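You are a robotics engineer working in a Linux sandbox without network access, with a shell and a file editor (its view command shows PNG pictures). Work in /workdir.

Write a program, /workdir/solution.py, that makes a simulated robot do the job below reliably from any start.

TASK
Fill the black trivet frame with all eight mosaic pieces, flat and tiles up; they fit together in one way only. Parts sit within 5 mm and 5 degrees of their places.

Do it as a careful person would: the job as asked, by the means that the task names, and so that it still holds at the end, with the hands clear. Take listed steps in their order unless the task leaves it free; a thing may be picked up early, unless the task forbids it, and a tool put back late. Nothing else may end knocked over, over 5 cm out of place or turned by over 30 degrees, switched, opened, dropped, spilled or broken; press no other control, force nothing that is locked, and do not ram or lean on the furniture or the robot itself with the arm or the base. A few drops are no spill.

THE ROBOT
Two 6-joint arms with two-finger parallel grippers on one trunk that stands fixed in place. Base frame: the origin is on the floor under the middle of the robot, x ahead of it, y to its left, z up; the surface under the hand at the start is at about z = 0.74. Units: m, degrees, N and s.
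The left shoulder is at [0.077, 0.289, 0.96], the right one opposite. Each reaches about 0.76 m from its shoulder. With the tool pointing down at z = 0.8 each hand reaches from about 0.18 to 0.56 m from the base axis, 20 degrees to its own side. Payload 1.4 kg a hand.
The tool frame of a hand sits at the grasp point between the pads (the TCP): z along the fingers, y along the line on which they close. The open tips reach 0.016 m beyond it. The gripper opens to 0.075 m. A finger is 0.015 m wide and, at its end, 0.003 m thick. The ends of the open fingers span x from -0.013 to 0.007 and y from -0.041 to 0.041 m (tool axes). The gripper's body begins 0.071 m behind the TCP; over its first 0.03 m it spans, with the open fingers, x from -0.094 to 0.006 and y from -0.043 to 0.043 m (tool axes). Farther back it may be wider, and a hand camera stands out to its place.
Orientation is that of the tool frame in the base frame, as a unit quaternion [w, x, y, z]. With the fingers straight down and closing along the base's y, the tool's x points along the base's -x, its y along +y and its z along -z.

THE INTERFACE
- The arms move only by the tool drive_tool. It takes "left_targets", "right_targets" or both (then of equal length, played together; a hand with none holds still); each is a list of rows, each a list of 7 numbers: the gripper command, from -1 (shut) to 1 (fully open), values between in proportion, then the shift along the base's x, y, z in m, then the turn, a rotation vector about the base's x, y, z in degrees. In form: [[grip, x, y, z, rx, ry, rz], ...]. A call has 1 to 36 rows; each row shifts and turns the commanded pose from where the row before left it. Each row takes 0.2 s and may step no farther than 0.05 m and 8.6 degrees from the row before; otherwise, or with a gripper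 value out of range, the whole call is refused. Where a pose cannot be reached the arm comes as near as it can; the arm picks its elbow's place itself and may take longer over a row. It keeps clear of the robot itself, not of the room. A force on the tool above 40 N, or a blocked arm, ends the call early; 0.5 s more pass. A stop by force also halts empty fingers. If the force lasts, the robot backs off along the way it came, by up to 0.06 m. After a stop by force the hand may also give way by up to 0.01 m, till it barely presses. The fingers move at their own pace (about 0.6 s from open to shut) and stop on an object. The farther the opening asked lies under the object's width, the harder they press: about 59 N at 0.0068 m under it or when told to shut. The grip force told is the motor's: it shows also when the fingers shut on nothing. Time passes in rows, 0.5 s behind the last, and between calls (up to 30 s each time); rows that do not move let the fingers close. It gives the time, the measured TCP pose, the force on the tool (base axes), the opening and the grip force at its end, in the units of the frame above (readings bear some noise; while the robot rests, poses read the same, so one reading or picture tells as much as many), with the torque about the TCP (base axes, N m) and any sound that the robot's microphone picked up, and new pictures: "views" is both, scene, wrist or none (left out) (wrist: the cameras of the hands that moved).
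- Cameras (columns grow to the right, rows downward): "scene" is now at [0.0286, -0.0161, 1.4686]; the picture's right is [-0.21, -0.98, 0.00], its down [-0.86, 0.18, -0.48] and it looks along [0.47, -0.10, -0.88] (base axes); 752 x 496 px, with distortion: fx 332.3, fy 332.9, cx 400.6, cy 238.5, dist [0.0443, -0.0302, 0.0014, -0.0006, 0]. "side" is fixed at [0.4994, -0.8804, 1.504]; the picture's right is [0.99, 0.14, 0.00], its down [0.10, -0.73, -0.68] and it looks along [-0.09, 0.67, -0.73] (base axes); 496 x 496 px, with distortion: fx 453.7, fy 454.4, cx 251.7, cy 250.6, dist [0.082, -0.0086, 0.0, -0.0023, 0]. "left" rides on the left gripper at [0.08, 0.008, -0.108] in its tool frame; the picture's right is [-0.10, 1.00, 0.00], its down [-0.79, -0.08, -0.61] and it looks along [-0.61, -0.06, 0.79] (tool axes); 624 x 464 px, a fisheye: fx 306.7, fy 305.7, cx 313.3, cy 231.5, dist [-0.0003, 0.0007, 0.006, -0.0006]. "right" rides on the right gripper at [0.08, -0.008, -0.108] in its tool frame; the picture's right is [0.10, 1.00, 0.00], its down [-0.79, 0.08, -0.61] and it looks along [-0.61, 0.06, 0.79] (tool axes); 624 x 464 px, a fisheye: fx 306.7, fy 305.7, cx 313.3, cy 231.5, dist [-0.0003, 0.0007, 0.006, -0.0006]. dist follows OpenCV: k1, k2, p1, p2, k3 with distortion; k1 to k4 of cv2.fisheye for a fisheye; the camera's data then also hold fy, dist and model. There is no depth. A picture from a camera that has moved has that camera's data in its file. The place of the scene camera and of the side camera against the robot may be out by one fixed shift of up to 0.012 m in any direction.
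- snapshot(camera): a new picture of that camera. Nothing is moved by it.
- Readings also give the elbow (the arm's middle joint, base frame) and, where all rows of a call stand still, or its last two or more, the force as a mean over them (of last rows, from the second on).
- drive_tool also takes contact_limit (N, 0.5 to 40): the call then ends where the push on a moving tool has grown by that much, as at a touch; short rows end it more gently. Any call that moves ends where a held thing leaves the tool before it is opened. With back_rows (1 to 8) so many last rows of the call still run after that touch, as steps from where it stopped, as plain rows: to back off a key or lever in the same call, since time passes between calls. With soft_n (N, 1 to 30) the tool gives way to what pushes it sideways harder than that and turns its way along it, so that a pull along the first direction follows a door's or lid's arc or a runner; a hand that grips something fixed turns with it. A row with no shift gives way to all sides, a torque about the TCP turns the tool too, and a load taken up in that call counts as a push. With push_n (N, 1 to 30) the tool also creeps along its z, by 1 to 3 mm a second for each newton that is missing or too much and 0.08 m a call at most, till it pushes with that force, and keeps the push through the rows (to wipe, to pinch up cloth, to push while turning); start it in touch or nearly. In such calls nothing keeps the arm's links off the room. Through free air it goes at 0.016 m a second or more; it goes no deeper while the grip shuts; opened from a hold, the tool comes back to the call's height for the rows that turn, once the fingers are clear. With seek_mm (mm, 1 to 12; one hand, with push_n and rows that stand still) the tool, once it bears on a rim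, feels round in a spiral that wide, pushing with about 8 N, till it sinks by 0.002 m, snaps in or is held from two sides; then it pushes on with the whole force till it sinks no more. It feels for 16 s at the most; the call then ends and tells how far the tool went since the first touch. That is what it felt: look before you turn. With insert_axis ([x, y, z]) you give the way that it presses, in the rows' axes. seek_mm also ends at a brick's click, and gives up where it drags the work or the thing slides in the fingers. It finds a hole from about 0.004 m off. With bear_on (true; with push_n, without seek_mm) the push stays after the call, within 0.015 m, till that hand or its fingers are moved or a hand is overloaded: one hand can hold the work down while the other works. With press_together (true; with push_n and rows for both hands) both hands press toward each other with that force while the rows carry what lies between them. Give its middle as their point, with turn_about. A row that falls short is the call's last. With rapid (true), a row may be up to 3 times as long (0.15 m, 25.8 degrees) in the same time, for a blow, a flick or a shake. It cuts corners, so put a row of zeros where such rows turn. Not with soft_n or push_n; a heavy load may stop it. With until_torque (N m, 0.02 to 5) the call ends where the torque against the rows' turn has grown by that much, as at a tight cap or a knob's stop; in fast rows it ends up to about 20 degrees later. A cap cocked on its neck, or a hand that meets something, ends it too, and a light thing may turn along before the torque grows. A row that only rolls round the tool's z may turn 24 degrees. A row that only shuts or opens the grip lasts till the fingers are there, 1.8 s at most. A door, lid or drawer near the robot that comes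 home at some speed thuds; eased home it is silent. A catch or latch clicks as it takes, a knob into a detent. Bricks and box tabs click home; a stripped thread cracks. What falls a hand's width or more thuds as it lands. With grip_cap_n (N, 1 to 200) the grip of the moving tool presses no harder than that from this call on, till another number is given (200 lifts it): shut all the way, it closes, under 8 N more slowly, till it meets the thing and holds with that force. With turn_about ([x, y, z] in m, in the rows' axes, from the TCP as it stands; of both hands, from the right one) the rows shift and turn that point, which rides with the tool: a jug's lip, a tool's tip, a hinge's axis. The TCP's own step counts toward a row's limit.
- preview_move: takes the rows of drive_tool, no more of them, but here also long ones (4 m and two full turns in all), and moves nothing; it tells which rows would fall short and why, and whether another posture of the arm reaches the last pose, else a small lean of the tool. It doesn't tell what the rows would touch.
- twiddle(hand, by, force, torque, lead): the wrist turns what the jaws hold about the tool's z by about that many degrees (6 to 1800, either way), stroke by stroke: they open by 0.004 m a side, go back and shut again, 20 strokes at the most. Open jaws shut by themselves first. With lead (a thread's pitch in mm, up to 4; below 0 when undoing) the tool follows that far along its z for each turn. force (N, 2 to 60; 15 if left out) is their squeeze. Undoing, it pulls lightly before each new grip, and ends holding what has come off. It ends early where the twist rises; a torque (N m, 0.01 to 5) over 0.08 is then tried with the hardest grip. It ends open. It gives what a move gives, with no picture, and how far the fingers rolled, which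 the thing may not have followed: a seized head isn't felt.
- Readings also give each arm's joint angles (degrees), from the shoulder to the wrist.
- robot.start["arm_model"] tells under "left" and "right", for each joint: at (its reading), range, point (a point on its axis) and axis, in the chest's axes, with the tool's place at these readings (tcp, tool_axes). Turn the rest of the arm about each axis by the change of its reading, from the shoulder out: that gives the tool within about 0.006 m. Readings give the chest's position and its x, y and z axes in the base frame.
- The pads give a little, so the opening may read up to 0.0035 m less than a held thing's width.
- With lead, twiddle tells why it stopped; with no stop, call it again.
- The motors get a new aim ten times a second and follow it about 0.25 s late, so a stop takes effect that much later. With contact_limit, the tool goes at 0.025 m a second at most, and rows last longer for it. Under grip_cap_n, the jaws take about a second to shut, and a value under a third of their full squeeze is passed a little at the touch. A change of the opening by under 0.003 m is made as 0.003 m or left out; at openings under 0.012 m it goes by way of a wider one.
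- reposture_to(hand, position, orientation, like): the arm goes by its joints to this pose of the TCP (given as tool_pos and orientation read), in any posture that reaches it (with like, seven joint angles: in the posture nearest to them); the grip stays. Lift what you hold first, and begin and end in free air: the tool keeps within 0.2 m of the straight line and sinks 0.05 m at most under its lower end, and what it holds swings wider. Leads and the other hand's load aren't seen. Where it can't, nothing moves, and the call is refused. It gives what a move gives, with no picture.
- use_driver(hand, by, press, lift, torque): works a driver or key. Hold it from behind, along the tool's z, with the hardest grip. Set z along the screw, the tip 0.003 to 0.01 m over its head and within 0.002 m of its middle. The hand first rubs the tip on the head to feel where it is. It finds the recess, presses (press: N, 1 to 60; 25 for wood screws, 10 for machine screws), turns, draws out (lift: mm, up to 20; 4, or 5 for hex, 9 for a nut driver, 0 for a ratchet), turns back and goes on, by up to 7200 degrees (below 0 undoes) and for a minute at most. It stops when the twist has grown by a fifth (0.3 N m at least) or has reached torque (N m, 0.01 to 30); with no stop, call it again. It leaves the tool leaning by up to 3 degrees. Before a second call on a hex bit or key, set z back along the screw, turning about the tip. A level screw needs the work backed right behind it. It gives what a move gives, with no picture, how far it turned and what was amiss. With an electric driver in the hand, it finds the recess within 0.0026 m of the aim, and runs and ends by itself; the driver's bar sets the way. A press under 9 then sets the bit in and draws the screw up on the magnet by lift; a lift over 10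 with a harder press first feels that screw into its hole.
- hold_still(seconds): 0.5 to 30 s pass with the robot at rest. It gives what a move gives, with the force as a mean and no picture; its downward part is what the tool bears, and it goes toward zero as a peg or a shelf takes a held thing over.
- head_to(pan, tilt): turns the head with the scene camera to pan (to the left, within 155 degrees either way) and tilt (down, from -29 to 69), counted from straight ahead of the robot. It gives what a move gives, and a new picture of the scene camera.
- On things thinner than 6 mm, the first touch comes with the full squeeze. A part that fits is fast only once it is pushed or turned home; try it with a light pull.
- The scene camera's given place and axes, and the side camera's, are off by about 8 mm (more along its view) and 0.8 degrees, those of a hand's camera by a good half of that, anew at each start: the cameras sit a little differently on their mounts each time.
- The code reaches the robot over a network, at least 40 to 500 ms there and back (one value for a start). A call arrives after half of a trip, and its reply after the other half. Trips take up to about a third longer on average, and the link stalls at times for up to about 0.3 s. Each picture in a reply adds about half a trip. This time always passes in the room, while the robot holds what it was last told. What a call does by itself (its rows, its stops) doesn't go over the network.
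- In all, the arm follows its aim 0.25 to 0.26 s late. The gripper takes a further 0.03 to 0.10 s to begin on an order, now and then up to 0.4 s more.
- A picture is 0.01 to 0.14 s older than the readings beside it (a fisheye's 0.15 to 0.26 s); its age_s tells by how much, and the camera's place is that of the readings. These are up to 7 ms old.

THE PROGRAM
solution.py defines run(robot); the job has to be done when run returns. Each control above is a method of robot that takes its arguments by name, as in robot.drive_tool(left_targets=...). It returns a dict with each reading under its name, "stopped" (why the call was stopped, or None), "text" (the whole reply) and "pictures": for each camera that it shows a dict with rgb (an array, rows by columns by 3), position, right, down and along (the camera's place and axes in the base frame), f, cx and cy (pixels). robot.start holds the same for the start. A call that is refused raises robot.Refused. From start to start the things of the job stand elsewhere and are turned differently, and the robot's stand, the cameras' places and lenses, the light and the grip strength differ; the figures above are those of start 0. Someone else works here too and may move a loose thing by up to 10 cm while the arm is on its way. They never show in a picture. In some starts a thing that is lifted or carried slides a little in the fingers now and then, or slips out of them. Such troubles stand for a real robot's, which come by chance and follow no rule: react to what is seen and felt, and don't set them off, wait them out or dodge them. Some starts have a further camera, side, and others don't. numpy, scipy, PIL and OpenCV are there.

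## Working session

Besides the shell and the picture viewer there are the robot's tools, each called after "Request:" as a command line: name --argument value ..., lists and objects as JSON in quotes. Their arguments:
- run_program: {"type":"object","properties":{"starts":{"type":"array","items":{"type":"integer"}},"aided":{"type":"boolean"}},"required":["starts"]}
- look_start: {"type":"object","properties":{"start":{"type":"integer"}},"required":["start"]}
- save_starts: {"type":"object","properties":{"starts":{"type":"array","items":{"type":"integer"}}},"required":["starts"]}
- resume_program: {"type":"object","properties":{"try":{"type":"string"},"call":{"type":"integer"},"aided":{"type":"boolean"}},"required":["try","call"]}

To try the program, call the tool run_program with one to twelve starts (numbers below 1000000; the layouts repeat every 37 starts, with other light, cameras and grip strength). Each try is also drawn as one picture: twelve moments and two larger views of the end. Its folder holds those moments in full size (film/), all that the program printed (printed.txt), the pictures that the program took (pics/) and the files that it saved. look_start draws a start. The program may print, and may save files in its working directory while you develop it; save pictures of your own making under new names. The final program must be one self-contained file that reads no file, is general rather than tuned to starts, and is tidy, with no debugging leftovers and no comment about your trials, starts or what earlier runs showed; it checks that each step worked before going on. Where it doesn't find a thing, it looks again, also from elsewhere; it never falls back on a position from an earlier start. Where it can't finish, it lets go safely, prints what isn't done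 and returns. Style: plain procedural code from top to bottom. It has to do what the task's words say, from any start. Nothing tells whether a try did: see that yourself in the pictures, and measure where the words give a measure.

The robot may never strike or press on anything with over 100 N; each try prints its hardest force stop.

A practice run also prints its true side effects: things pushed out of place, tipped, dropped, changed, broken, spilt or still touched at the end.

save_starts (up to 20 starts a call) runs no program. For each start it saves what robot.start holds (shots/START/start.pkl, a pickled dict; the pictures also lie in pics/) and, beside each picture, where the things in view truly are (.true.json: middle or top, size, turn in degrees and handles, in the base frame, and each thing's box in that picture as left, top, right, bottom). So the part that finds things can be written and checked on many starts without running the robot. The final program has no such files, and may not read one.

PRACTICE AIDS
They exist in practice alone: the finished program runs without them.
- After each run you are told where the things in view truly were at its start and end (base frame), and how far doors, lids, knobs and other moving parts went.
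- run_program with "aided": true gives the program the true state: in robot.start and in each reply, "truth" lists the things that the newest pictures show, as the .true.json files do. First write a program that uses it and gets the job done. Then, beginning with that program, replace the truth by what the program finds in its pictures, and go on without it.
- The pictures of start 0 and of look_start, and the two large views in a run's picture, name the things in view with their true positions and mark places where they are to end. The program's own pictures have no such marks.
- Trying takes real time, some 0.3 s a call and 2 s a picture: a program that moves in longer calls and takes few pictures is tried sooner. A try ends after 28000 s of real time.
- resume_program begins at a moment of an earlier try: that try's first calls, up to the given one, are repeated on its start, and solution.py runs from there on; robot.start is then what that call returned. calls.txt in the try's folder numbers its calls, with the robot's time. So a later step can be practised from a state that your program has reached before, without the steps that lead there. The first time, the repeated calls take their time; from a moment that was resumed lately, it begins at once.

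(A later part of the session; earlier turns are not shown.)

```bash
cd /workdir && sed -n 560,1080p solution.py
```

```text
def follow(job, arm, poses, **options):
    """Drives a hand through these commanded poses and lets it come to rest; tells whether it got to the last."""
    poses = list(in_rows(arm.command, poses + poses[-1:]))
    while poses:
        batch, poses = poses[:36], poses[36:]
        steps = [gap(b, a) for a, b in zip([arm.command] + batch, batch)]
        grip = float(np.clip(2 * arm.opening / OPEN_WIDTH - 1, -1, 1))
        rows = [[grip, *s[:3].tolist(), *np.degrees(s[3:]).tolist()] for s in steps]
        reply = job.robot.drive_tool(**{arm.hand + "_targets": rows}, **options)
        take_reply(job, reply)
        if reply["stopped"] or "out of reach" in reply["text"]:
            arm.command = arm.read
            return False
        arm.command = batch[-1]
    return True


def path(arm, start, goal, pace):
    """Poses from start to goal, easing in and out, swinging about the arm's base and turning as the wrist allows."""
    ends, ways, rolls = [], [], []
    for tool in (start, goal):
        ways.append(np.arctan2(*(tool[:3, 3] - arm.axis)[[1, 0]]))
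        ends.append(flat([0, 0, 0], -ways[-1]) @ pose(-arm.axis) @ tool)
        rolls.append(wrap(heading(tool) - bearing(arm, tool)) + bearing(arm, tool) - ways[-1])
    swing, roll, shift = ways[1] - ways[0], rolls[1] - rolls[0], (ends[1] - ends[0])[:3, 3]
    rest = turn_of(turn(-UP * roll) @ ends[1][:3, :3] @ ends[0][:3, :3].T)
    length = np.hypot(np.linalg.norm(shift), swing * max(ends[0][0, 3], ends[1][0, 3]))
    count = int(1.5 * max(length / pace, np.degrees(abs(swing + roll) + np.linalg.norm(rest)) / 8)) + 1
    shares = np.arange(1, count + 1) / count
    return [flat(arm.axis, ways[0] + s * swing)
            @ pose(ends[0][:3, 3] + s * shift, turn(UP * roll * s) @ turn(rest * s) @ ends[0][:3, :3])
            for s in shares * shares * (3 - 2 * shares)]


def move(job, arm, goal, pace=0.015, **options):
    """Moves the tool to a commanded pose nearby."""
    return follow(job, arm, path(arm, arm.command, goal, pace), **options)


def rise(job, arm, height):
    move(job, arm, drawn_in(arm, shifted(arm.command, UP * height), 0.002), pace=max(0.005, height / 4))


def lower(job, arm, depth):
    move(job, arm, shifted(arm.command, -UP * depth), pace=0.005, contact_limit=12)


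def lowest_point(arm, tool):
    if arm.held:
        return apply(tool @ arm.hold, CELLS[arm.held])[:, 2].min()
    return apply(tool, TIP)[2]


def travel(job, arm, goal):
    """Takes the tool truly to about this pose, above the things on the table and clear of those further back."""
    goal = drawn_in(arm, as_read(arm, goal))
    change = gap(goal, arm.command)
    stops = [arm.command, goal]
    if np.linalg.norm(change[:2]) > 0.02 or np.linalg.norm(change[3:]) > 0.15:
        level = TABLE_Z + (CARRY_HEIGHT if arm.held else 0.06)
        highs = [shifted(t, UP * max(0, level - lowest_point(arm, corrected(arm, t, 1)))) for t in stops]
        swings = abs(bearing(arm, highs[0]) - bearing(arm, highs[1])) > 0.2
        back = 1 if swings else 0.07 * (np.linalg.norm(change[3:]) > 0.5)
        inner = [shifted(t, -radial(arm, t) * np.clip(wrist_radius(arm, t) - SWING_RADIUS, 0, back)) for t in highs]
        stops = [arm.command, highs[0], *inner, highs[1], goal]
    poses = [drawn_in(arm, p, 0.004) for a, b in zip(stops, stops[1:]) if np.abs(gap(a, b)).max() > 1e-4
             for p in path(arm, a, b, 0.03 if arm.held else 0.045)]
    follow(job, arm, poses + [goal] * (1 + min(len(poses) // 2, 4)))
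    if (np.abs(gap(arm.read, arm.command)) > 2 * TRIM).any():
        arm.command = arm.read


def steer(job, arm, goal, across=0.0015, upright=0.001, tries=4, **options):
    """Brings the tool truly to a pose nearby, making up for friction by the readings; tells whether it got there."""
    aim = as_read(arm, goal)
    if leeway(arm, aim) < -0.002:
        raise Trouble("the %s arm does not reach" % arm.hand)
    for _ in range(tries):
        free = move(job, arm, drawn_in(arm, aim, 0.002), pace=0.008, **options)
        miss = gap(goal, true_tool(arm))
        if np.linalg.norm(miss[:2]) < across and abs(miss[2]) < upright:
            return True
        if not free:
            break
        aim = nudged(as_read(arm, goal), np.clip(gap(aim, as_read(arm, goal)) + 0.7 * miss, -TRIM, TRIM))
    return False


def set_opening(job, arm, opening):
    arm.opening = opening
    follow(job, arm, [arm.command])


def park(job, arm):
    """Lifts the hand and swings it out to its own side, out of the way and of the scene camera's view."""
    way = arm.side * np.radians(60)
    goal = pose(arm.axis + [0.28 * np.cos(way), 0.28 * np.sin(way), TABLE_Z + 0.17], tool_turn(way, 0))
    for _ in range(3):
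        if np.linalg.norm(gap(goal, arm.read)[:3]) > 0.03:
            travel(job, arm, goal)


def call_on(job, arm):
    """Clears the way for this arm."""
    for other in job.arms.values():
        if other is not arm:
            park(job, other)


# ---------------------------------------------------------------- looking

# How far a fit may shift (m) and turn (rad) a thing, along and about the base's axes.
ON_TABLE = np.array([0.02, 0.02, 1e-5, 1e-4, 1e-4, 0.2])
IN_POCKET = np.array([0.0015, 0.0015, 1e-5, 1e-4, 1e-4, 0.03])
ANYHOW = np.array([0.02, 0.02, 0.01, 0.1, 0.1, 0.2])
FIXED = np.full(6, 1e-6)


def hand_view(job, arm):
    picture = job.robot.snapshot(camera=arm.hand)["pictures"][arm.hand]
    return make_view(picture, gripper_mask(picture, arm.mount, arm.width))


def see_held(arm, view):
    """Measures how the piece sits in the fingers, and masks it in the view; tells whether it was made out."""
    name, camera = arm.held, arm.mount
    slack = {"camera": FIXED, name: np.array([0.002, 0.002, 0.002, 0.03, 0.04, 0.03])}
    _, found, quality = fit(view, camera, {name: arm.hold}, slack, widths=(2, 1.2, 0.7))
    hold, (count, share) = found[name], quality[name]
    if share < 0.8:
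        slack[name] = np.array([0.005, 0.003, 0.005, 0.05, 0.15, 0.05])
        for sink, pitch in itertools.product((0, 0.004), (0, -0.15, 0.15)):
            guess = pose(TIP, turn([0, pitch, 0])) @ pose(-TIP) @ shifted(arm.hold, -sink * arm.hold[:3, 2])
            score, guess = match(view, camera, {name: guess}, guess, 0.009, [0.0], 0.0015)
            _, found, quality = fit(view, camera, guess, slack, widths=(3, 2, 1.2, 0.7))
            if score > 0.25 and quality[name][1] > share + 0.06:
                hold, (count, share) = found[name], quality[name]
    seen = count >= 10 and share > 0.55
    if seen:
        arm.hold = hold
    corners = np.array(list(itertools.product((-1, 1), repeat=3)))
    for middle, half in zip(*boxes_of(name)):
        pixels = project(view, apply(inverse(camera) @ arm.hold, middle + corners * (half + 0.0012)))
        cv2.fillConvexPoly(view["clear"], cv2.convexHull(np.round(pixels).astype(np.int32)), 0)
    return seen


def settle(job, arm, camera, things, doubt, coarse=()):
    """Fits the camera and these things to the hand's view, dropping those that do not fit: (worth, camera, places)."""
    tray = ["frame"] + job.placed
    for _ in range(2):
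        slack = {n: IN_POCKET if n in tray else ANYHOW if n in job.askew else ON_TABLE for n in things}
        slack["frame"], slack["camera"] = FIXED, np.maximum(doubt, ON_TABLE * ("frame" in things))
        others = {n: t for n, t in job.things.items() if n not in things and n != arm.held}
        fitted, places, quality = fit(arm.view, camera, things, slack, others, coarse + WIDTHS)
        counts, shares = np.array([quality[n] for n in things if n in tray] + [(0, 0)]).T
        whole = counts.sum() >= 20 and counts @ shares > 0.7 * counts.sum()
        good = [n for n, (count, share) in quality.items() if (whole if n in tray else count >= 15 and share > 0.7)]
        if len(good) == len(things):
            break
        things = {n: things[n] for n in good}
    return sum(quality[n][0] * (quality[n][1] - 0.5) for n in good), fitted, {n: places[n] for n in good}


def look(job, arm, reach=0.012):
    """Updates the hand's true pose and the places of the things near it; returns the names of those made out."""
    view = arm.view = hand_view(job, arm)
    seen = [arm.held] if arm.held and see_held(arm, view) else []
    moved = gap(arm.read, arm.sighted)
    moved = min(1.0, np.linalg.norm(moved[:3]) / 0.3 + np.linalg.norm(moved[3:]) / 2)
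    doubt = FIXED + [0, 0, 0.001 + 0.008 * moved, 0.004 + 0.03 * moved, 0.004 + 0.03 * moved, 0]
    yaws = np.radians(np.arange(-9, 10, 3) if reach < 0.03 else np.arange(-16, 17, 4))
    tray = [n for n in ["frame"] + job.placed if n in job.things]
    things = {}
    for group in [tray] + [[n] for n in job.things if n not in tray and n != arm.held]:
        camera, guess = true_tool(arm) @ arm.mount, {n: job.things[n] for n in group}
        if np.linalg.norm(gap(guess[group[0]], arm.read)[:2]) > (0.3 if group is tray else 0.22):
            continue
        options = [(camera, guess)]
        span = reach if group[0] in job.checked else max(reach, 0.03)
        score, guess = match(view, camera, guess, guess[group[0]], span, yaws, min(max(span / 12, 0.0015), 0.005))
        if group is not tray:
            things.update(guess if score > 0.35 else {})
            continue
        if score > 0.25:
            slack = {"frame": FIXED, "camera": np.maximum(doubt, ON_TABLE)}
            inside = {n: t for n, t in guess.items() if n != "frame"}
            by_frame = fit(view, camera, {"frame": guess["frame"]}, slack, inside, (12, 8, 5))[0]
            options += [(camera, guess), (by_frame, guess)]
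        _, camera, found = max((settle(job, arm, *option, doubt) for option in options), key=lambda fitted: fitted[0])
        if found:
            update_map(job, arm, camera, found)
            things = {n: job.things[n] for n in found}
    starts = [()] if "frame" in things or moved < 0.2 else [(), (14, 14, 9, 9)]
    _, camera, found = max((settle(job, arm, true_tool(arm) @ arm.mount, things, doubt, coarse) for coarse in starts),
                           key=lambda fitted: fitted[0])
    if found:
        update_map(job, arm, camera, found)
    return seen + list(found)


def update_map(job, arm, camera, found):
    """Enters what a picture showed: the map is laid so that the hand stands where it is read."""
    tool = camera @ inverse(arm.mount)
    swing = np.median([gap(job.things[n], t)[5] for n, t in found.items()])
    swing = np.clip(swing + gap(tool, arm.read)[5], -0.1, 0.1) - gap(tool, arm.read)[5]
    laid = flat(arm.read[:3, 3] * [1, 1, 0], swing) @ pose(-tool[:3, 3] * [1, 1, 0])
    found = {n: laid @ t for n, t in found.items()}
    arm.error = (gap(laid @ tool, arm.read).reshape(2, 3) @ turn(UP * bearing(arm, arm.read))).ravel()
    arm.sighted = arm.read
    anchors = [n for n in found if n in job.checked]
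    shift = np.median([gap(found[n], job.things[n])[:3] for n in anchors or found], 0) * [1, 1, 0]
    shift *= np.linalg.norm(shift) < (0.025 if anchors else 0.06)
    job.things = {n: found.get(n, shifted(t, shift)) for n, t in job.things.items()}
    job.ground_origin = job.ground_origin + shift[:2]
    job.checked |= set(found)


def calibrate(job, arm):
    """Finds where the hand's camera truly sits; tries against another background if the fingers show poorly."""
    best = 0.5
    for _ in range(2):
        picture = job.robot.snapshot(camera=arm.hand)["pictures"][arm.hand]
        mount, share = fit_mount(picture, inverse(arm.read) @ camera_pose(picture), arm.width)
        if share > best:
            best, arm.mount = share, mount
        if best > 0.7:
            return
        park(job, arm)


# ---------------------------------------------------------------- choosing grips and routes

# In this order a piece mostly meets its neighbours from one side only.
ORDER = ["white", "green", "teal", "orange", "grey", "yellow", "red", "blue"]
GRIP_DEPTH = 0.007
LEANS = np.radians([5, 15, 22, 28, 34, 40])
# Points on one finger, on both shut fingertips, and on the gripper's body and camera, in the tool frame.
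FINGER = np.array([[x, y * thick, z] for z, back, thick in ((0.016, -0.0034, 0.0033), (0.008, -0.011, 0.0046),
                                                            (0.0, -0.018, 0.006), (-0.012, -0.03, 0.0085))
                   for x in (0.0056, (0.0056 + back) / 2, back) for y in (0, 1)])
SHUT_FINGERS = np.array([[x, y * (0.0026 + 0.19 * up), 0.016 - up] for up in np.arange(0, 0.025, 0.002)
                         for x in (0.0056, -0.0034 - 0.92 * up) for y in (-1, 1)])
HAND_HULL = np.array([[x, y, -0.071] for x in (-0.094, 0.006) for y in (-0.043, 0.043)]
                     + [[x, y, z] for x, z in ((0.094, -0.094), (0.11, -0.118)) for y in (-0.028, 0.028)])
PLATE_EDGE = 0.16
GROUND_STEP = 0.005
PUSH_STEP, PUSH_STEPS, TIP_RADIUS, STAND_OFF, FRICTION_ANGLE = 0.002, 45, 0.004, 0.003, 0.45
RELAY_COST = 2.5


def finger_points(*openings):
    one = np.concatenate([FINGER + [0, opening / 2, 0] for opening in openings])
    return np.r_[one, one * [1, -1, 1]]


def footprint(name):
    return (np.zeros((1, 3)), np.full((1, 3), FRAME_HALF)) if name == "frame" else boxes_of(name)


def clearance(points, things):
    """How far the nearest of these points stays from the things."""
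    least = 1.0
    for name, place in things.items():
        middles, halves = boxes_of(name)
        outside = np.abs(apply(inverse(place), points)[:, None] - middles) - halves
        least = min(least, outside.max(-1).min())
    return least


def headroom(points, things):
    """How far these points can sink before one of them meets a thing or the table."""
    least = (points[:, 2] - TABLE_Z).min()
    for name, place in things.items():
        middles, halves = boxes_of(name)
        outside = np.abs(apply(inverse(place), points)[:, None] - middles)[..., :2] - halves[:, :2]
        above = outside.max(-1).min(-1) < 0.002
        if above.any():
            least = min(least, apply(inverse(place), points[above])[:, 2].min() - 2 * halves[0, 2])
    return least


def grips_of(name):
    """Ways to hold a piece: the tool's poses in the piece's frame, the widths gripped, and how awkward each is."""
    cells, grips = CELLS[name], []
    earlier = {n: pose(HOME[n] - HOME[name] + UP * TABLE_Z) for n in ORDER[:ORDER.index(name)]}
    for quarter, (ahead, across) in enumerate(zip(AXES, PITCH * np.roll(AXES, -1, 0))):
        runs = [(c + (n - 1) / 2 * across, n) for c in cells for n in (1, 2)
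                if has_cell(name, c + (n - 1) * across) and not has_cell(name, c - across)
                and not has_cell(name, c + n * across)]
        runs += [((a + b) / 2, n) for a, n in runs for b, m in runs
                 if n == m and np.linalg.norm(b - a - PITCH * ahead) < 0.001]
        for middle, count in runs:
            lever = np.sqrt(np.mean(((cells - middle) ** 2).sum(1)))
            for lean in LEANS:
                rotation = tool_turn(quarter * np.pi / 2, lean)
                tip = middle - ahead * (0.007 - 0.008 * lean) + UP * (PIECE_H - GRIP_DEPTH)
                grip, width = pose(tip - rotation @ TIP, rotation), count * PITCH - 0.001
                hemmed = headroom(apply(grip, finger_points(width, width + 0.01)) + UP * TABLE_Z, earlier) < 0
                grips.append((grip, width, (lever / 0.035) ** 2 + abs((cells.mean(0) - middle) @ ahead) / 0.03
                              + (np.degrees(lean) - 12) ** 2 / 250 + hemmed))
    return tuple(np.array(column) for column in zip(*grips))


GRIPS = {n: grips_of(n) for n in PIECES}
FACES = {n: [(i, side) for i, cell in enumerate(CELLS[n]) for side in AXES if not has_cell(n, cell + PITCH * side)]
         for n in PIECES}


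def others_than(job, name):
    return {n: t for n, t in job.things.items() if n != name}


def in_frame(job, name, place):
    """The middles of the piece's cells, along the frame's sides from its middle."""
    return apply(inverse(job.things["frame"]) @ place, CELLS[name])[:, :2]


def over_frame(job, name):
    return np.abs(in_frame(job, name, job.things[name])).max(1).min() < FRAME_HALF


def heights(name, place):
    """How high the underside of each of the piece's cells is above the table."""
    return apply(place, CELLS[name])[:, 2] - TABLE_Z


def seat_of(frame, name):
    return frame @ pose(HOME[name] + UP * FLOOR_H)


def inward_of(name):
    """The way in the frame that leads away from the rims which the piece's seat lies against."""
    edge = 2.4 * PITCH
    return (SOLVED[name].min(0) < -edge) * 1.0 - (SOLVED[name].max(0) > edge)


def off_plate(tools):
    """How far the hand and its camera stay ahead of the plate on which the arms stand."""
    return (tools[..., 0, :3] @ HAND_HULL.T).min(-1) + tools[..., 0, 3] - PLATE_EDGE


def reach_cost(arm, tools):
    """How awkward these true tool poses are for the arm; infinite where it cannot take them."""
    tools = as_read(arm, tools)
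    margin = leeway(arm, tools)
    roll = np.degrees(wrap(heading(tools) - bearing(arm, tools)))
    wrist = tools[..., :3, 3] - 0.24 * tools[..., :3, 2] - arm.axis
    cramped, ahead = ramp(np.linalg.norm(wrist[..., :2], axis=-1), 0.24, 0.14), off_plate(tools)
    costs = ((roll / 90) ** 2 + 6 * ramp(margin, 0.042, 0.006) ** 2 + 6 * cramped ** 2
             + 3 * ramp(ahead, 0.035, 0.008) ** 2)
    return np.where((margin > 0.006) & (ahead > 0.008), costs, np.inf)


def seating_costs(arm, name, frame):
    """For each grip, how awkward it is to seat the piece with it."""
    grips, _, awkward = GRIPS[name]
    return reach_cost(arm, seat_of(frame, name) @ grips) + awkward


def choose_quarter(job):
    """Turns the map's frame by the quarter that puts the pieces' seats best within reach."""
    frames = [job.things["frame"] @ flat([0, 0, 0], q * np.pi / 2) for q in range(4)]
    costs = [sum(min(50, *(seating_costs(arm, n, frame).min() for arm in job.arms.values())) for n in PIECES)
             for frame in frames]
    arm = min(job.arms.values(), key=lambda a: distance_from(a, frames[0]))
    costs = [c + 2 * abs(radial(arm, pose(f[:3, 3], DOWN)) @ f[:3, 1]) for c, f in zip(costs, frames)]
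    job.things["frame"] = frames[int(np.argmin(costs))]


def bare_ground(job, points):
    """How far each point lies from the table's edge and from things that are no part of the job."""
    return sample(job.ground, (points[..., 1::-1] - job.ground_origin[::-1]) / GROUND_STEP)


def room_at(job, name, points):
    """How much of the table is free for this piece around each point."""
    room = bare_ground(job, points) - 0.012
    for other, place in others_than(job, name).items():
        middles, halves = footprint(other)
        outside = np.maximum(np.abs(apply(inverse(place), points)[..., None, :] - middles) - halves, 0)[..., :2]
        room = np.minimum(room, np.linalg.norm(outside, axis=-1).min(-1) - (0 if other in job.checked else 0.008))
    return room


def free_spots(job, name):
    """Poses on the bare table where the piece could be set down for a new grip, and what speaks against each."""
    points = np.array([[x, y, TABLE_Z] for x in np.arange(0.24, 0.56, 0.02) for y in np.arange(-0.56, 0.4, 0.02)])
    room = room_at(job, name, points) - np.linalg.norm(CELLS[name], axis=1).max() - 0.018
    spots = [(flat(p, yaw), 3 * ramp(r, 0.04, 0.005) ** 2 + 8 * ramp(p[0], 0.44, 0.6) ** 2)
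             for p, r in zip(points, room) if r > 0.005 for yaw in np.radians(np.arange(0, 360, 30))]
    return tuple(np.array(column) for column in zip(*spots)) if spots else (np.zeros((0, 4, 4)), np.zeros(0))


def routes(job, name):
    """For each hand and grip, the cost of getting the held piece to its seat, and the spot to set it down on first
    (None if it can be seated at once)."""
    grips, _, awkward = GRIPS[name]
    spots, against = free_spots(job, name)
    direct = {h: seating_costs(arm, name, job.things["frame"]) + job.shunned[name, h] for h, arm in job.arms.items()}
    if not len(spots):
        return {h: (direct[h], [None] * len(grips)) for h in HANDS}
    at_spots = {h: reach_cost(arm, spots[:, None] @ grips) + 0.2 * awkward for h, arm in job.arms.items()}
    onward = direct
    for _ in range(2):
        worth = np.minimum(*((at_spots[h] + onward[h]).min(1) for h in HANDS)) + against + RELAY_COST
        by_spot = {h: at_spots[h] + worth[:, None] for h in HANDS}
        onward = {h: np.minimum(direct[h], by_spot[h].min(0)) for h in HANDS}
    via = {h: [None if d <= o else spots[i] for d, o, i in zip(direct[h], onward[h], by_spot[h].argmin(0))]
           for h in HANDS}
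    return {h: (onward[h], via[h]) for h in HANDS}


def plan(job, name, hands=HANDS):
    """The hand and grip to take the piece with, or None if there is none."""
    grips, widths, awkward = GRIPS[name]
    tools, others, onward = job.things[name] @ grips, others_than(job, name), routes(job, name)
    room = np.array([clearance(apply(t, finger_points(w, w + 0.014)), others) for t, w in zip(tools, widths)])
    tight = np.where(room > 0.001, 4 * ramp(room, 0.008, 0.001) ** 2, np.inf)
    costs = np.array([reach_cost(job.arms[h], tools) + tight + 0.2 * awkward + job.shunned[name, h] + onward[h][0]
                      for h in hands])
    row, grip = np.unravel_index(costs.argmin(), costs.shape)
    if np.isinf(costs[row, grip]):
        return None
    return SimpleNamespace(arm=job.arms[hands[row]], grip=grip, spot=onward[hands[row]][1][grip])


# ---------------------------------------------------------------- choosing pushes

def pose_beside(job, arm, name, edge, normal):
    """The tool's pose with its shut fingertips dipped beside this point of a piece's top edge: (cost, pose).

    At the end of the arm's reach the slanting fingers only bite over the edge, and rest on it."""
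    perched = heights(name, job.things[name]).max() > 0.011
    depth = min(0.007, edge[2] - TABLE_Z - perched * (FLOOR_H + PIECE_H + 0.001))
    out, options = np.arctan2(*(edge - arm.axis)[[1, 0]]), [(np.inf, None)]
    ways = [(roll, lean, depth, STAND_OFF) for roll in (0, -45, 45, -90, 90) for lean in range(5, 66, 4)]
    ways += [(roll, lean, 0.003, 0.0005) for roll in (-90, 90) for lean in range(49, 66, 4) if not perched]
    for roll, lean, bite, stand_off in ways if depth > 0.002 else ():
        rotation = turn(UP * out) @ turn([0, -np.radians(lean), 0]) @ tool_turn(np.radians(roll), 0)
        fingers = SHUT_FINGERS @ rotation.T
        tip = fingers[fingers[:, 2].argmin()]
        sunk = fingers[fingers[:, 2] < tip[2] + bite]
        middle = (sunk.min(0) + sunk.max(0)) / 2 * [1, 1, 0]
        origin = edge - middle + (stand_off - ((sunk - middle) @ normal).min()) * normal - (tip[2] + bite) * UP
        tool = pose(origin - (depth - bite) * UP, rotation)
        hull, margin = apply(tool, HAND_HULL), min(leeway(arm, as_read(arm, tool)), off_plate(tool))
        lowest = hull[:, 2].min() - TABLE_Z
        if margin > 0.0035 and lowest > 0.01 and clearance(fingers + origin, job.things) > -0.001 * (bite < depth):
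            slope = (tip @ normal - (sunk @ normal).min()) / bite
            cost = (slope + (0.007 - bite) / 0.004 + (lean / 50) ** 2 + abs(roll) / 400
                    + 3 * ramp(lowest, 0.023, 0.013) + 0.4 * ramp(margin, 0.02, 0.003)
                    + 1.5 * ramp(bare_ground(job, hull), 0.02, 0).mean())
            options.append((cost, tool))
    return min(options, key=lambda option: option[0])


def slid(name, place, tips, ways):
    """For fingertips that start at these points and move these ways: the places of the piece's cells, step by step."""
    plane = np.array([1, 1j, 0])
    tips, ways, cells = tips @ plane, ways @ plane, (CELLS[name] - CELLS[name].mean(0)) @ plane
    middle = np.full(len(tips), apply(place, CELLS[name].mean(0)) @ plane)
    spin, spread, track = np.full(len(tips), np.exp(1j * yaw_of(place))), np.mean(np.abs(cells) ** 2), []
    for _ in range(PUSH_STEPS):
        tips = tips + PUSH_STEP * ways
        local = ((tips - middle) / spin)[:, None] - cells
        apart = local - local.real.clip(-PIECE_HALF, PIECE_HALF) - 1j * local.imag.clip(-PIECE_HALF, PIECE_HALF)
        apart = apart[np.arange(len(tips)), np.abs(apart).argmin(1)] * spin + 1e-9
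        inward, swing = -apart / np.abs(apart), 1j * (tips - middle)
        force = ways - swing * (swing.conj() * ways).real / (spread + np.abs(swing) ** 2)
        force = inward * np.exp(1j * np.angle(force / inward).clip(-FRICTION_ANGLE, FRICTION_ANGLE))
        twist = (swing.conj() * force).real / spread
        amount = np.maximum(TIP_RADIUS - np.abs(apart), 0) / np.maximum(((force + swing * twist) / inward).real, 0.3)
        middle, spin = middle + amount * force, spin * np.exp(1j * amount * twist)
        track.append(middle[:, None] + spin[:, None] * cells)
    track = np.stack(track, 1)
    return np.stack([track.real, track.imag, np.full(track.shape, TABLE_Z)], -1)


def choose_push(job, arm, name, costs_of):
    """The tool's pose beside the piece and its stroke from there that leave the piece best off by costs_of."""
    place, slants = job.things[name], np.radians(np.arange(-50, 51, 10))
    present, best = costs_of(job, arm, name, apply(place, CELLS[name])[None])[0], (0.05, None, None)
    for (index, side), along in itertools.product(FACES[name], (0, -0.005, 0.005)):
        edge = apply(place, CELLS[name][index] + PIECE_HALF * side + along * np.cross(UP, side) + PIECE_H * UP)
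        normal = turn(UP * yaw_of(place)) @ side
        awkward, tool = pose_beside(job, arm, name, edge, normal)
        if tool is None:
            continue
        ways, aside = turn(UP * slants[:, None]) @ -normal, 0.004 * np.cross(UP, normal)
        starts = [edge + (TIP_RADIUS + STAND_OFF) * normal + k * aside for k in (-1, 0, 1)]
        tracks = np.array([slid(name, place, np.tile(start, (len(ways), 1)), ways) for start in starts])
        strokes = (ways[:, None] * PUSH_STEP * np.arange(1, PUSH_STEPS + 1)[:, None]).reshape(-1, 3)
        tools = np.array([shifted(tool, stroke) for stroke in strokes])
        doubt = 0.1 * (awkward + 150 * abs(along) + slants[:, None] ** 2)
        gains = (present - costs_of(job, arm, name, tracks).mean(0)) / (1 + doubt)
        gains = gains.ravel() * (np.minimum(leeway(arm, as_read(arm, tools)), off_plate(tools)) > 0.003)
        if gains.max() > best[0]:
            best = (gains.max(), tool, strokes[gains.argmax()])
    if best[1] is None:
        raise Trouble("the fingertips cannot get at " + name)
    return best[1:]


def into_reach(job, arm, name, track):
    """What speaks against each place along a piece's track: being far off, hard to hook, or near other things."""
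    plane = np.array([1, 1j, 0])
    cells, (indices, sides) = (track - arm.axis) @ plane, map(np.array, zip(*FACES[name]))
    normals = (cells[..., 1:2] - cells[..., :1]) / ((CELLS[name][1] - CELLS[name][0]) @ plane) * (sides @ plane)
    edges = cells[..., indices] + PIECE_HALF * normals
    hook = (np.abs(edges) + 0.08 * (1 - np.cos(np.angle(normals / edges)))).min(-1)
    far, nearest = np.abs(cells).mean(-1), np.abs(cells).min(-1)
    rooms = room_at(job, name, track).min(-1)
    crushed = ramp(rooms - np.minimum(rooms[..., :1], 0.008), 0, -0.012)
    return (18 * ramp((far + nearest) / 2, 0.48, 0.78) + 8 * ramp(hook, 0.71, 0.8) + 8 * ramp(nearest, 0.3, 0.2)
            + (0.5 + 3 * ramp(far, 0.68, 0.6)) * ramp(rooms, 0.04, 0) + 0.15 * np.cumsum(crushed, -1))


def onto_seat(job, arm, name, track):
    """What speaks against each place along a piece's track: being off its seat, which is sought a little downhill."""
```

```bash
cd /workdir && sed -n 1080,1610p solution.py
```

```text
    """What speaks against each place along a piece's track: being off its seat, which is sought a little downhill."""
    frame, slope = job.things["frame"], job.things[name][:3, 2] * [1, 1, 0]
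    aim = apply(frame, SOLVED[name] + 0.001 * inward_of(name)) + 0.002 * slope / (np.linalg.norm(slope) + 0.03)
    return np.sqrt(((track - aim)[..., :2] ** 2).sum(-1).mean(-1)) / 0.0007


# ---------------------------------------------------------------- the survey

WORK_ZONE = (0.16, 0.86, -0.78, 0.56)


def map_ground(job, view, camera):
    """Notes for each place on the table how far it is from the edge and from things that are no part of the job."""
    xs, ys = np.arange(*WORK_ZONE[:2], GROUND_STEP), np.arange(*WORK_ZONE[2:], GROUND_STEP)
    grid = np.stack([*np.meshgrid(xs, ys, indexing="ij"), np.full((len(xs), len(ys)), TABLE_Z)], -1)
    bare = sample(view["table"], project(view, apply(inverse(camera), grid))) > 0.3
    for name, place in job.things.items():
        middles, halves = footprint(name)
        bare |= (np.abs(apply(inverse(place), grid)[..., None, :] - middles) - halves)[..., :2].max(-1).min(-1) < 0.025
    bare = cv2.morphologyEx(bare.astype(np.uint8), cv2.MORPH_CLOSE, np.ones((3, 3)))
    job.ground = cv2.distanceTransform(np.pad(bare, 1), cv2.DIST_L2, 5)[1:-1, 1:-1] * GROUND_STEP
    job.ground_origin = grid[0, 0, :2]


def overviews(job):
    """Views of the table, each with its camera's pose: from the head, from the side, and from both hands."""
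    for arm in job.arms.values():
        park(job, arm)
    for pan in (-12, -35, 12):
        picture = job.robot.head_to(pan=pan, tilt=58)["pictures"]["scene"]
        yield make_view(picture), camera_pose(picture)
    if "side" in job.robot.start["pictures"]:
        picture = job.robot.snapshot(camera="side")["pictures"]["side"]
        yield make_view(picture), camera_pose(picture)
    for arm in job.arms.values():
        for way in np.radians([30, -5, -40]) * arm.side:
            spot = arm.axis + [0.36 * np.cos(way), 0.36 * np.sin(way), TABLE_Z + 0.2]
            travel(job, arm, pose(spot, tool_turn(way, np.radians(10))))
            yield hand_view(job, arm), true_tool(arm) @ arm.mount
        park(job, arm)


def survey(job):
    """Draws the map anew: finds the frame with what is in it, and the loose pieces."""
    tray = {n: job.things[n] for n in ["frame"] + job.placed if n in job.things}
    scores = {n: 0.5 for n in ["frame"] + PIECES if n not in job.placed}
    sure = {n: (0.66 if n == "frame" else 0.74) + 0.03 * job.losses for n in scores}
    job.things, job.checked, job.ground = dict(tray), set(), None
    for view, camera in overviews(job):
        for name in [n for n in scores if scores[n] < sure[n]]:
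            if name in tray:
                found = match(view, camera, tray, tray[name], 0.15, np.radians(np.arange(-40, 41, 8)), 0.006)[1]
                score, found = match(view, camera, found, found[name], 0.008, np.radians(np.arange(-6, 7, 2)), 0.002)
                score += 0.15
            else:
                score, found = search(view, camera, name, WORK_ZONE)
            if score > scores[name]:
                scores[name] = score
                job.things.update(found)
        if job.ground is None:
            map_ground(job, view, camera)
        if all(scores[n] >= sure[n] for n in scores):
            break
    if "frame" not in job.things:
        raise Trouble("the frame is nowhere to be seen")
    job.askew = {n for n in scores if n in PIECES and n in job.things and over_frame(job, n)}
    job.stale = False


def nearest_arm(job, name):
    return min(job.arms.values(), key=lambda arm: distance_from(arm, job.things[name]))


def inspect(job, name, height=0.1):
    """Looks at a thing from close by with the nearer hand; returns that arm."""
    arm, place = nearest_arm(job, name), job.things[name]
    call_on(job, arm)
    arm.opening = OPEN_WIDTH
    way = np.arctan2(*(place[:3, 3] - arm.axis)[[1, 0]])
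    lean = 0.15 + 0.3 * ramp(distance_from(arm, place), 0.45, 0.65)
    travel(job, arm, pose([*place[:2, 3], TABLE_Z + height], tool_turn(way, lean)))
    sight(job, arm, name, 0.05)
    return arm


def sight(job, arm, name, reach=0.012):
    """Looks with the hand's camera, wider and wider till this thing is made out."""
    if name in look(job, arm, reach):
        return
    if name == "frame":
        if any(name in look(job, arm, span) for span in (0.05, 0.13)):
            return
    else:
        if name in job.askew and see_askew(job, arm, name, reach):
            return
        x, y = job.things[name][:2, 3]
        score, found = search(arm.view, true_tool(arm) @ arm.mount, name, (x - 0.16, x + 0.16, y - 0.16, y + 0.16))
        job.things.update(found if score > 0.45 else {})
        if name in look(job, arm) or see_askew(job, arm, name, 0.015):
            return
    job.stale = True
    job.losses += 1
    raise Trouble("lost sight of " + name)


def credit(score, count, share):
    """The share of a piece's edges that fit; nought if few are in view, or if a middling fit lacks its colour."""
    return share * (count >= 15 and (score > 0.3 or share > 0.85))


def see_askew(job, arm, name, reach):
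    """Measures in the hand's last view a piece that may lie at any height and slant; tells whether it was made out."""
    camera, others, last = true_tool(arm) @ arm.mount, others_than(job, name), job.things[name]
    slack, best = {"camera": FIXED, name: ANYHOW}, (0, last)
    slants = [np.zeros(3)] + [s * a for s in (0.13, 0.3) for a in AXES]
    guesses = [last] + [pose([*last[:2, 3], TABLE_Z + height], turn(slant) @ turn(UP * yaw_of(last)))
                        for slant in slants for height in (0.008, 0.016, 0.024)]
    for guess in guesses:
        span, yaws = (0, [0.0]) if guess is last else (reach + 0.015, np.radians(np.arange(-15, 16, 5)))
        score, found = match(arm.view, camera, {name: guess}, flat(guess[:3, 3], 0), span, yaws, 0.002)
        if score > 0.35 or guess is last:
            _, found, quality = fit(arm.view, camera, found, slack, others)
            best = max(best, (credit(score, *quality[name]), found[name]), key=lambda b: b[0])
        if best[0] > 0.85:
            break
    if best[0] > 0.65:
        job.things[name] = best[1]
        job.askew.add(name)
    return best[0] > 0.65


# ---------------------------------------------------------------- taking and setting down

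def carried(arm):
    return true_tool(arm) @ arm.hold


def check_hold(job, arm):
    """Makes sure that the piece is still in the fingers."""
    if arm.width < arm.gripped - 0.004:
        name, job.stale = arm.held, True
        let_go(job, arm)
        raise Trouble(name + " slipped out of the fingers")


def let_go(job, arm):
    """Opens the fingers a little and draws the hand up."""
    job.things[arm.held], arm.held = carried(arm), None
    set_opening(job, arm, min(arm.gripped + 0.01, OPEN_WIDTH))
    rise(job, arm, 0.045)


def pick(job, name, choice):
    """Grips the piece and lifts it; returns the choice of grip and route as it stands after a close look."""
    arm, (grips, widths, _) = choice.arm, GRIPS[name]
    call_on(job, arm)
    arm.opening = OPEN_WIDTH
    travel(job, arm, shifted(job.things[name] @ grips[choice.grip], UP * 0.07))
    sight(job, arm, name, 0.05)
    choice = plan(job, name, [arm.hand])
    if choice is None:
        raise Trouble("no grip on " + name)
    grip, width = grips[choice.grip], widths[choice.grip]
    job.shunned[name, arm.hand][choice.grip] += 0.7
    arm.opening = width + 0.016
    travel(job, arm, shifted(job.things[name] @ grip, UP * 0.024))
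    for _ in range(4):
        sight(job, arm, name)
        goal = job.things[name] @ grip
        miss = gap(goal, true_tool(arm))
        if np.linalg.norm(miss[:2]) > 0.03 or np.linalg.norm(miss[3:]) > 0.3:
            raise Trouble(name + " is no longer where it was")
        if np.linalg.norm(miss[:2]) < 0.006 and np.linalg.norm(miss[3:]) < 0.06:
            break
        steer(job, arm, shifted(goal, UP * 0.018), tries=1)
    steer(job, arm, shifted(goal, UP * 0.012), tries=1)
    steer(job, arm, goal, across=0.002, upright=0.0012, contact_limit=14)
    miss = gap(inverse(job.things[name] @ grip) @ true_tool(arm) @ pose(TIP), pose(TIP))
    arm.hold = inverse(grip @ nudged(pose(TIP), miss * [1, 0, 1, 0, 1, 0]) @ pose(-TIP))
    set_opening(job, arm, 0)
    arm.held, arm.gripped = name, width
    if abs(arm.width + 0.001 - width) > 0.003:
        let_go(job, arm)
        raise Trouble("missed the grip on " + name)
    job.askew.discard(name)
    rise(job, arm, 0.025)
    check_hold(job, arm)
    look(job, arm)
    return choice


def set_down(job, arm, spot):
    """Lays the held piece on the table."""
    travel(job, arm, shifted(spot, UP * 0.034) @ inverse(arm.hold))
    check_hold(job, arm)
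    before = job.things["frame"]
    look(job, arm, 0.04)
    check_hold(job, arm)
    spot = shifted(spot, gap(job.things["frame"], before)[:3])
    if room_at(job, arm.held, apply(spot, CELLS[arm.held])).min() < 0.015:
        raise Trouble("the spot for " + arm.held + " is taken")
    steer(job, arm, shifted(spot, UP * 0.01) @ inverse(arm.hold), tries=1, contact_limit=14)
    steer(job, arm, shifted(spot, -UP * 0.002) @ inverse(arm.hold), across=1, upright=0.002, tries=2, contact_limit=12)
    name = arm.held
    let_go(job, arm)
    job.things[name] = flat([*job.things[name][:2, 3], TABLE_Z], yaw_of(job.things[name]))
    job.checked.discard(name)
    look(job, arm)


def put_aside(job, arm):
    """Lifts the held piece clear and lays it on the handiest free spot."""
    rise(job, arm, 0.025)
    look(job, arm)
    check_hold(job, arm)
    spots, against = free_spots(job, arm.held)
    costs = reach_cost(arm, spots @ inverse(arm.hold)) + against
    if not np.isfinite(costs).any():
        raise Trouble("no free spot for " + arm.held)
    set_down(job, arm, spots[costs.argmin()])


# ---------------------------------------------------------------- pushing a piece

def push(job, arm, name, costs_of):
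    """Pushes a piece from the side with the shut fingertips."""
    arm.opening = 0
    tool, stroke = choose_push(job, arm, name, costs_of)
    for _ in range(3):
        travel(job, arm, shifted(tool, UP * 0.055))
        sight(job, arm, name)
        tool, stroke = choose_push(job, arm, name, costs_of)
        if np.linalg.norm(gap(tool, true_tool(arm))[3:]) < 0.35:
            break
    before = job.things[name]
    travel(job, arm, shifted(tool, UP * 0.022))
    look(job, arm)
    tool = shifted(tool, gap(job.things[name], before)[:3])
    steer(job, arm, shifted(tool, UP * 0.012), tries=1)
    steer(job, arm, tool, across=0.002, upright=0.0012, contact_limit=14)
    if np.linalg.norm(gap(tool, true_tool(arm))[:3]) > 0.006:
        rise(job, arm, 0.045)
        raise Trouble("the fingertips do not get beside " + name)
    move(job, arm, shifted(arm.command, stroke), pace=0.006, contact_limit=25)
    rise(job, arm, 0.045)
    job.things[name] = shifted(job.things[name], 0.6 * stroke)


def drag(job, name):
    """Slides a piece that cannot be gripped where it lies to a better place."""
    arm = inspect(job, name)
    if plan(job, name) is None:
        push(job, arm, name, into_reach)
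        sight(job, arm, name, 0.05)


# ---------------------------------------------------------------- seating a piece

# Heights of a held piece's underside: above its neighbours, and between them but still above the rim.
HOVER_H, BESIDE_H = 0.030, 0.019


def side_gaps(job, name, cells):
    """The gaps between cells at these places in the frame and each cell of the other pieces in it."""
    others = np.concatenate([in_frame(job, n, job.things[n]) for n in job.placed if n != name] + [np.ones((1, 2))])
    return np.abs(cells[..., None, :] - others).max(-1) - 2 * PIECE_HALF


def rim_gap(cells):
    return POCKET_HALF - PIECE_HALF - np.abs(cells).max()


def entry_of(job, name):
    """The pose in the frame, near the seat, at which the piece passes its neighbours most freely, and the gap there."""
    line = np.arange(-0.009, 0.0091, 0.00025)
    shifts = np.stack(np.meshgrid(line, line), -1).reshape(-1, 1, 2)
    options = []
    for yaw in np.radians(np.arange(-3, 3.1, 1)):
        gaps = side_gaps(job, name, (CELLS[name] @ turn(UP * yaw).T + HOME[name])[:, :2] + shifts)
        risk = np.exp(-gaps / 0.001).sum((1, 2)) + (shifts ** 2).sum((1, 2)) / 0.012 ** 2 + (yaw / 0.08) ** 2
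        i = risk.argmin()
        options.append((risk[i], flat(HOME[name] + np.r_[shifts[i, 0], 0], yaw), gaps[i].min()))
    return min(options, key=lambda option: option[0])[1:]


def watch(job, arm, reach=0.012):
    """Looks at the held piece and the frame; returns the piece's cells in the frame and their heights."""
    check_hold(job, arm)
    sight(job, arm, "frame", reach)
    check_hold(job, arm)
    place = carried(arm)
    return in_frame(job, arm.held, place), heights(arm.held, place)


def hold_at(job, arm, place, height, **options):
    """Brings the held piece to a pose in the frame at this height."""
    steer(job, arm, job.things["frame"] @ shifted(place, UP * height) @ inverse(arm.hold), **options)


def sink(job, arm, depth):
    """Lowers the held piece and looks; returns its cells in the frame, their heights, and whether it went down."""
    before = heights(arm.held, carried(arm)).mean()
    lower(job, arm, depth)
    cells, levels = watch(job, arm)
    return cells, levels, levels.mean() < before - 0.001


def pass_neighbours(job, arm):
    """Lowers the held piece between its neighbours, to just above the rim; tells whether it got there."""
    name = arm.held
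    travel(job, arm, job.things["frame"] @ shifted(entry_of(job, name)[0], UP * 0.036) @ inverse(arm.hold))
    cells, levels = watch(job, arm, 0.05)
    for _ in range(14):
        entry, room = entry_of(job, name)
        free = side_gaps(job, name, cells).min()
        off = gap(carried(arm), job.things["frame"] @ entry)
        if levels.max() < 0.0222 and free > -0.001:
            return True
        if free > min(0.0018, room - 0.0006) and np.linalg.norm(off[:2]) < 0.006 and np.ptp(levels) < 0.0025:
            cells, levels, sunk = sink(job, arm, levels.mean() - BESIDE_H)
            if not sunk:
                break
        else:
            if levels.min() < 0.026:
                rise(job, arm, HOVER_H - levels.min())
            hold_at(job, arm, entry, HOVER_H, across=max(0.0005, min(room, 0.003) / 2), upright=0.002)
            cells, levels = watch(job, arm)
    return False


def home_in(job, arm):
    """Pushes the held piece in from over the rim and lowers it as far as it goes; tells whether it may be let go."""
    name, stalls = arm.held, 0
    target = pose(HOME[name] + 0.0018 * inward_of(name))
    cells, levels = in_frame(job, name, carried(arm)), heights(name, carried(arm))
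    for attempt in range(12):
        off = np.abs(cells - apply(target, CELLS[name])[:, :2]).max()
        fingers = apply(true_tool(arm), finger_points(arm.gripped, arm.gripped + 0.01))
        depth = min(levels.min() - FLOOR_H, headroom(fingers, {n: job.things[n] for n in ["frame"] + job.placed}))
        inside, grace = levels.max() < FRAME_H - 0.002, 0.0003 * max(attempt - 2, 0)
        if not inside and (rim_gap(cells) < 0.0011 - grace or off > 0.0025 + grace):
            if levels.min() < 0.0165:
                rise(job, arm, BESIDE_H - levels.min())
            hold_at(job, arm, target, BESIDE_H, across=0.001, upright=0.0015, tries=3, contact_limit=15)
            cells, levels = watch(job, arm)
            stalls = 0
        elif depth > 0.002 and stalls < 2:
            cells, levels, sunk = sink(job, arm, depth)
            stalls = 0 if sunk else stalls + 1
            on_neighbour = stalls and levels.max() > 0.021
            if on_neighbour:
                break
        else:
            return True
    return False


def off_seat(job, name, place):
    return np.abs(in_frame(job, name, place) - SOLVED[name][:, :2]).max()


def see_seated(job, arm, name):
    """Tells whether the hand's last view shows the piece flat in its seat, and enters its place if so."""
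    camera, guess = true_tool(arm) @ arm.mount, {name: seat_of(job.things["frame"], name)}
    score, guess = match(arm.view, camera, guess, guess[name], 0.006, np.radians([-3, 0, 3]), 0.0015)
    _, found, quality = fit(arm.view, camera, guess, {"camera": FIXED, name: ON_TABLE}, others_than(job, name))
    cells, off = in_frame(job, name, found[name]), off_seat(job, name, found[name])
    if credit(score, *quality[name]) < (0.55 if off < 0.003 else 0.72) or rim_gap(cells) < -0.0015 or off > 0.009:
        return False
    job.things.update(found)
    return True


def review(job, arm, names):
    """Sorts these pieces by the hand's last view into those in their seats and those askew; returns those made out."""
    seen = []
    for name in names:
        if see_seated(job, arm, name) or see_askew(job, arm, name, 0.005):
            place = job.things[name]
            job.placed = [n for n in job.placed if n != name]
            if heights(name, place).max() < FLOOR_H + 0.003 and off_seat(job, name, place) < 0.009:
                job.things[name] = flat([*place[:2, 3], TABLE_Z + FLOOR_H], yaw_of(place))
                job.askew.discard(name)
                job.placed.append(name)
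            seen.append(name)
    return seen


def seat(job, arm):
    """Puts the held piece in its place and checks that it lies there."""
    name = arm.held
    for _ in range(4):
        if pass_neighbours(job, arm) and home_in(job, arm):
            break
        rise(job, arm, 0.022)
        watch(job, arm)
    else:
        job.doubtful = True
        raise Trouble(name + " does not go into its seat")
    let_go(job, arm)
    job.things[name] = flat([*job.things[name][:2, 3], TABLE_Z + FLOOR_H], yaw_of(job.things[name]))
    job.askew.add(name)
    sight(job, arm, "frame")
    review(job, arm, [name])


def review_all(job):
    """Looks over all that is in the frame; returns the pieces that were not made out."""
    left = [n for n in ORDER if n in job.placed or n in job.askew]
    for height in (0.09, 0.06, 0.12):
        if left:
            seen = review(job, inspect(job, "frame", height), left)
            left = [n for n in left if n not in seen]
    return left


def nudge(job, name):
    """Pushes a piece that lies on the rim or on a neighbour toward its seat, so that it drops in."""
    review_all(job)
    if name not in job.placed:
        arm = inspect(job, name, 0.06)
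        review(job, arm, [name])
    if name not in job.placed:
        push(job, arm, name, onto_seat)
        sight(job, arm, "frame")
        review(job, arm, [name])


# ---------------------------------------------------------------- the job

MOST_STEPS, MOST_TROUBLES, MOST_GOES = 120, 40, 18


def begin(robot):
    job = SimpleNamespace(robot=robot, arms={h: make_arm(robot.start, h) for h in HANDS}, things={}, placed=[],
                          checked=set(), askew=set(), stale=True, doubtful=False, turned=False, losses=0, done=False,
                          nudges=dict.fromkeys(PIECES, 0), goes=dict.fromkeys(PIECES, 0),
                          shunned={(n, h): np.zeros(len(GRIPS[n][0])) for n in PIECES for h in HANDS})
    take_reply(job, robot.start)
    for arm in job.arms.values():
        calibrate(job, arm)
    return job


def pending(job):
    """The pieces that are neither in their seats nor given up, in their order."""
    return [n for n in ORDER if n not in job.placed and job.goes[n] < MOST_GOES]


def bring(job, name):
    """Takes a piece one step nearer to its seat."""
    job.goes[name] += 1
    if name not in job.things:
        job.stale = True
        job.losses += 1
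        raise Trouble(name + " is nowhere to be seen")
    if name in job.askew and off_seat(job, name, job.things[name]) < 0.015 and job.nudges[name] < 3:
        job.nudges[name] += 1
        nudge(job, name)
        return
    job.nudges[name] = 0
    choice = plan(job, name)
    if choice is None:
        drag(job, name)
        return
    choice = pick(job, name, choice)
    if choice.spot is None:
        seat(job, choice.arm)
    else:
        set_down(job, choice.arm, choice.spot)


def check_frame(job):
    """Looks over what lies in the frame; a piece that is not made out there is to be sought anew."""
    unseen, job.doubtful = review_all(job), False
    job.placed = [n for n in job.placed if n not in unseen]
    job.done = not pending(job)
    if unseen:
        job.stale = True
        raise Trouble("not made out in the frame: " + ", ".join(unseen))


def advance(job):
    """Does the next thing that the job needs."""
    holding = [arm for arm in job.arms.values() if arm.held]
    if holding:
        put_aside(job, holding[0])
    elif job.stale:
        survey(job)
    elif not job.turned:
        inspect(job, "frame")
        choose_quarter(job)
        job.turned = True
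    elif pending(job) and not job.doubtful:
        bring(job, pending(job)[0])
    else:
        check_frame(job)


def withdraw(job):
    """Lays down whatever is still held and takes both hands clear."""
    for arm in job.arms.values():
        if arm.held:
            try:
                put_aside(job, arm)
            except Trouble:
                if arm.held:
                    lower(job, arm, headroom(apply(carried(arm), CELLS[arm.held]), others_than(job, arm.held)))
                    let_go(job, arm)
        park(job, arm)


def run(robot):
    job, troubles = begin(robot), 0
    for _ in range(MOST_STEPS):
        try:
            advance(job)
        except (Trouble, robot.Refused) as trouble:
            print("Trouble:", trouble)
            troubles += 1
        if job.done or troubles > MOST_TROUBLES:
            break
    withdraw(job)
    missing = [n for n in ORDER if n not in job.placed]
    if missing:
        print("Not done: these pieces are not in their seats:", ", ".join(missing))
    elif job.done:
        print("Done: all eight pieces lie in the frame.")
    else:
        print("Not done: the last check of the filled frame.")
```

```bash
cd /workdir && cp solution.py dev/old/sol_038.py
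```

```text
(no output)
```

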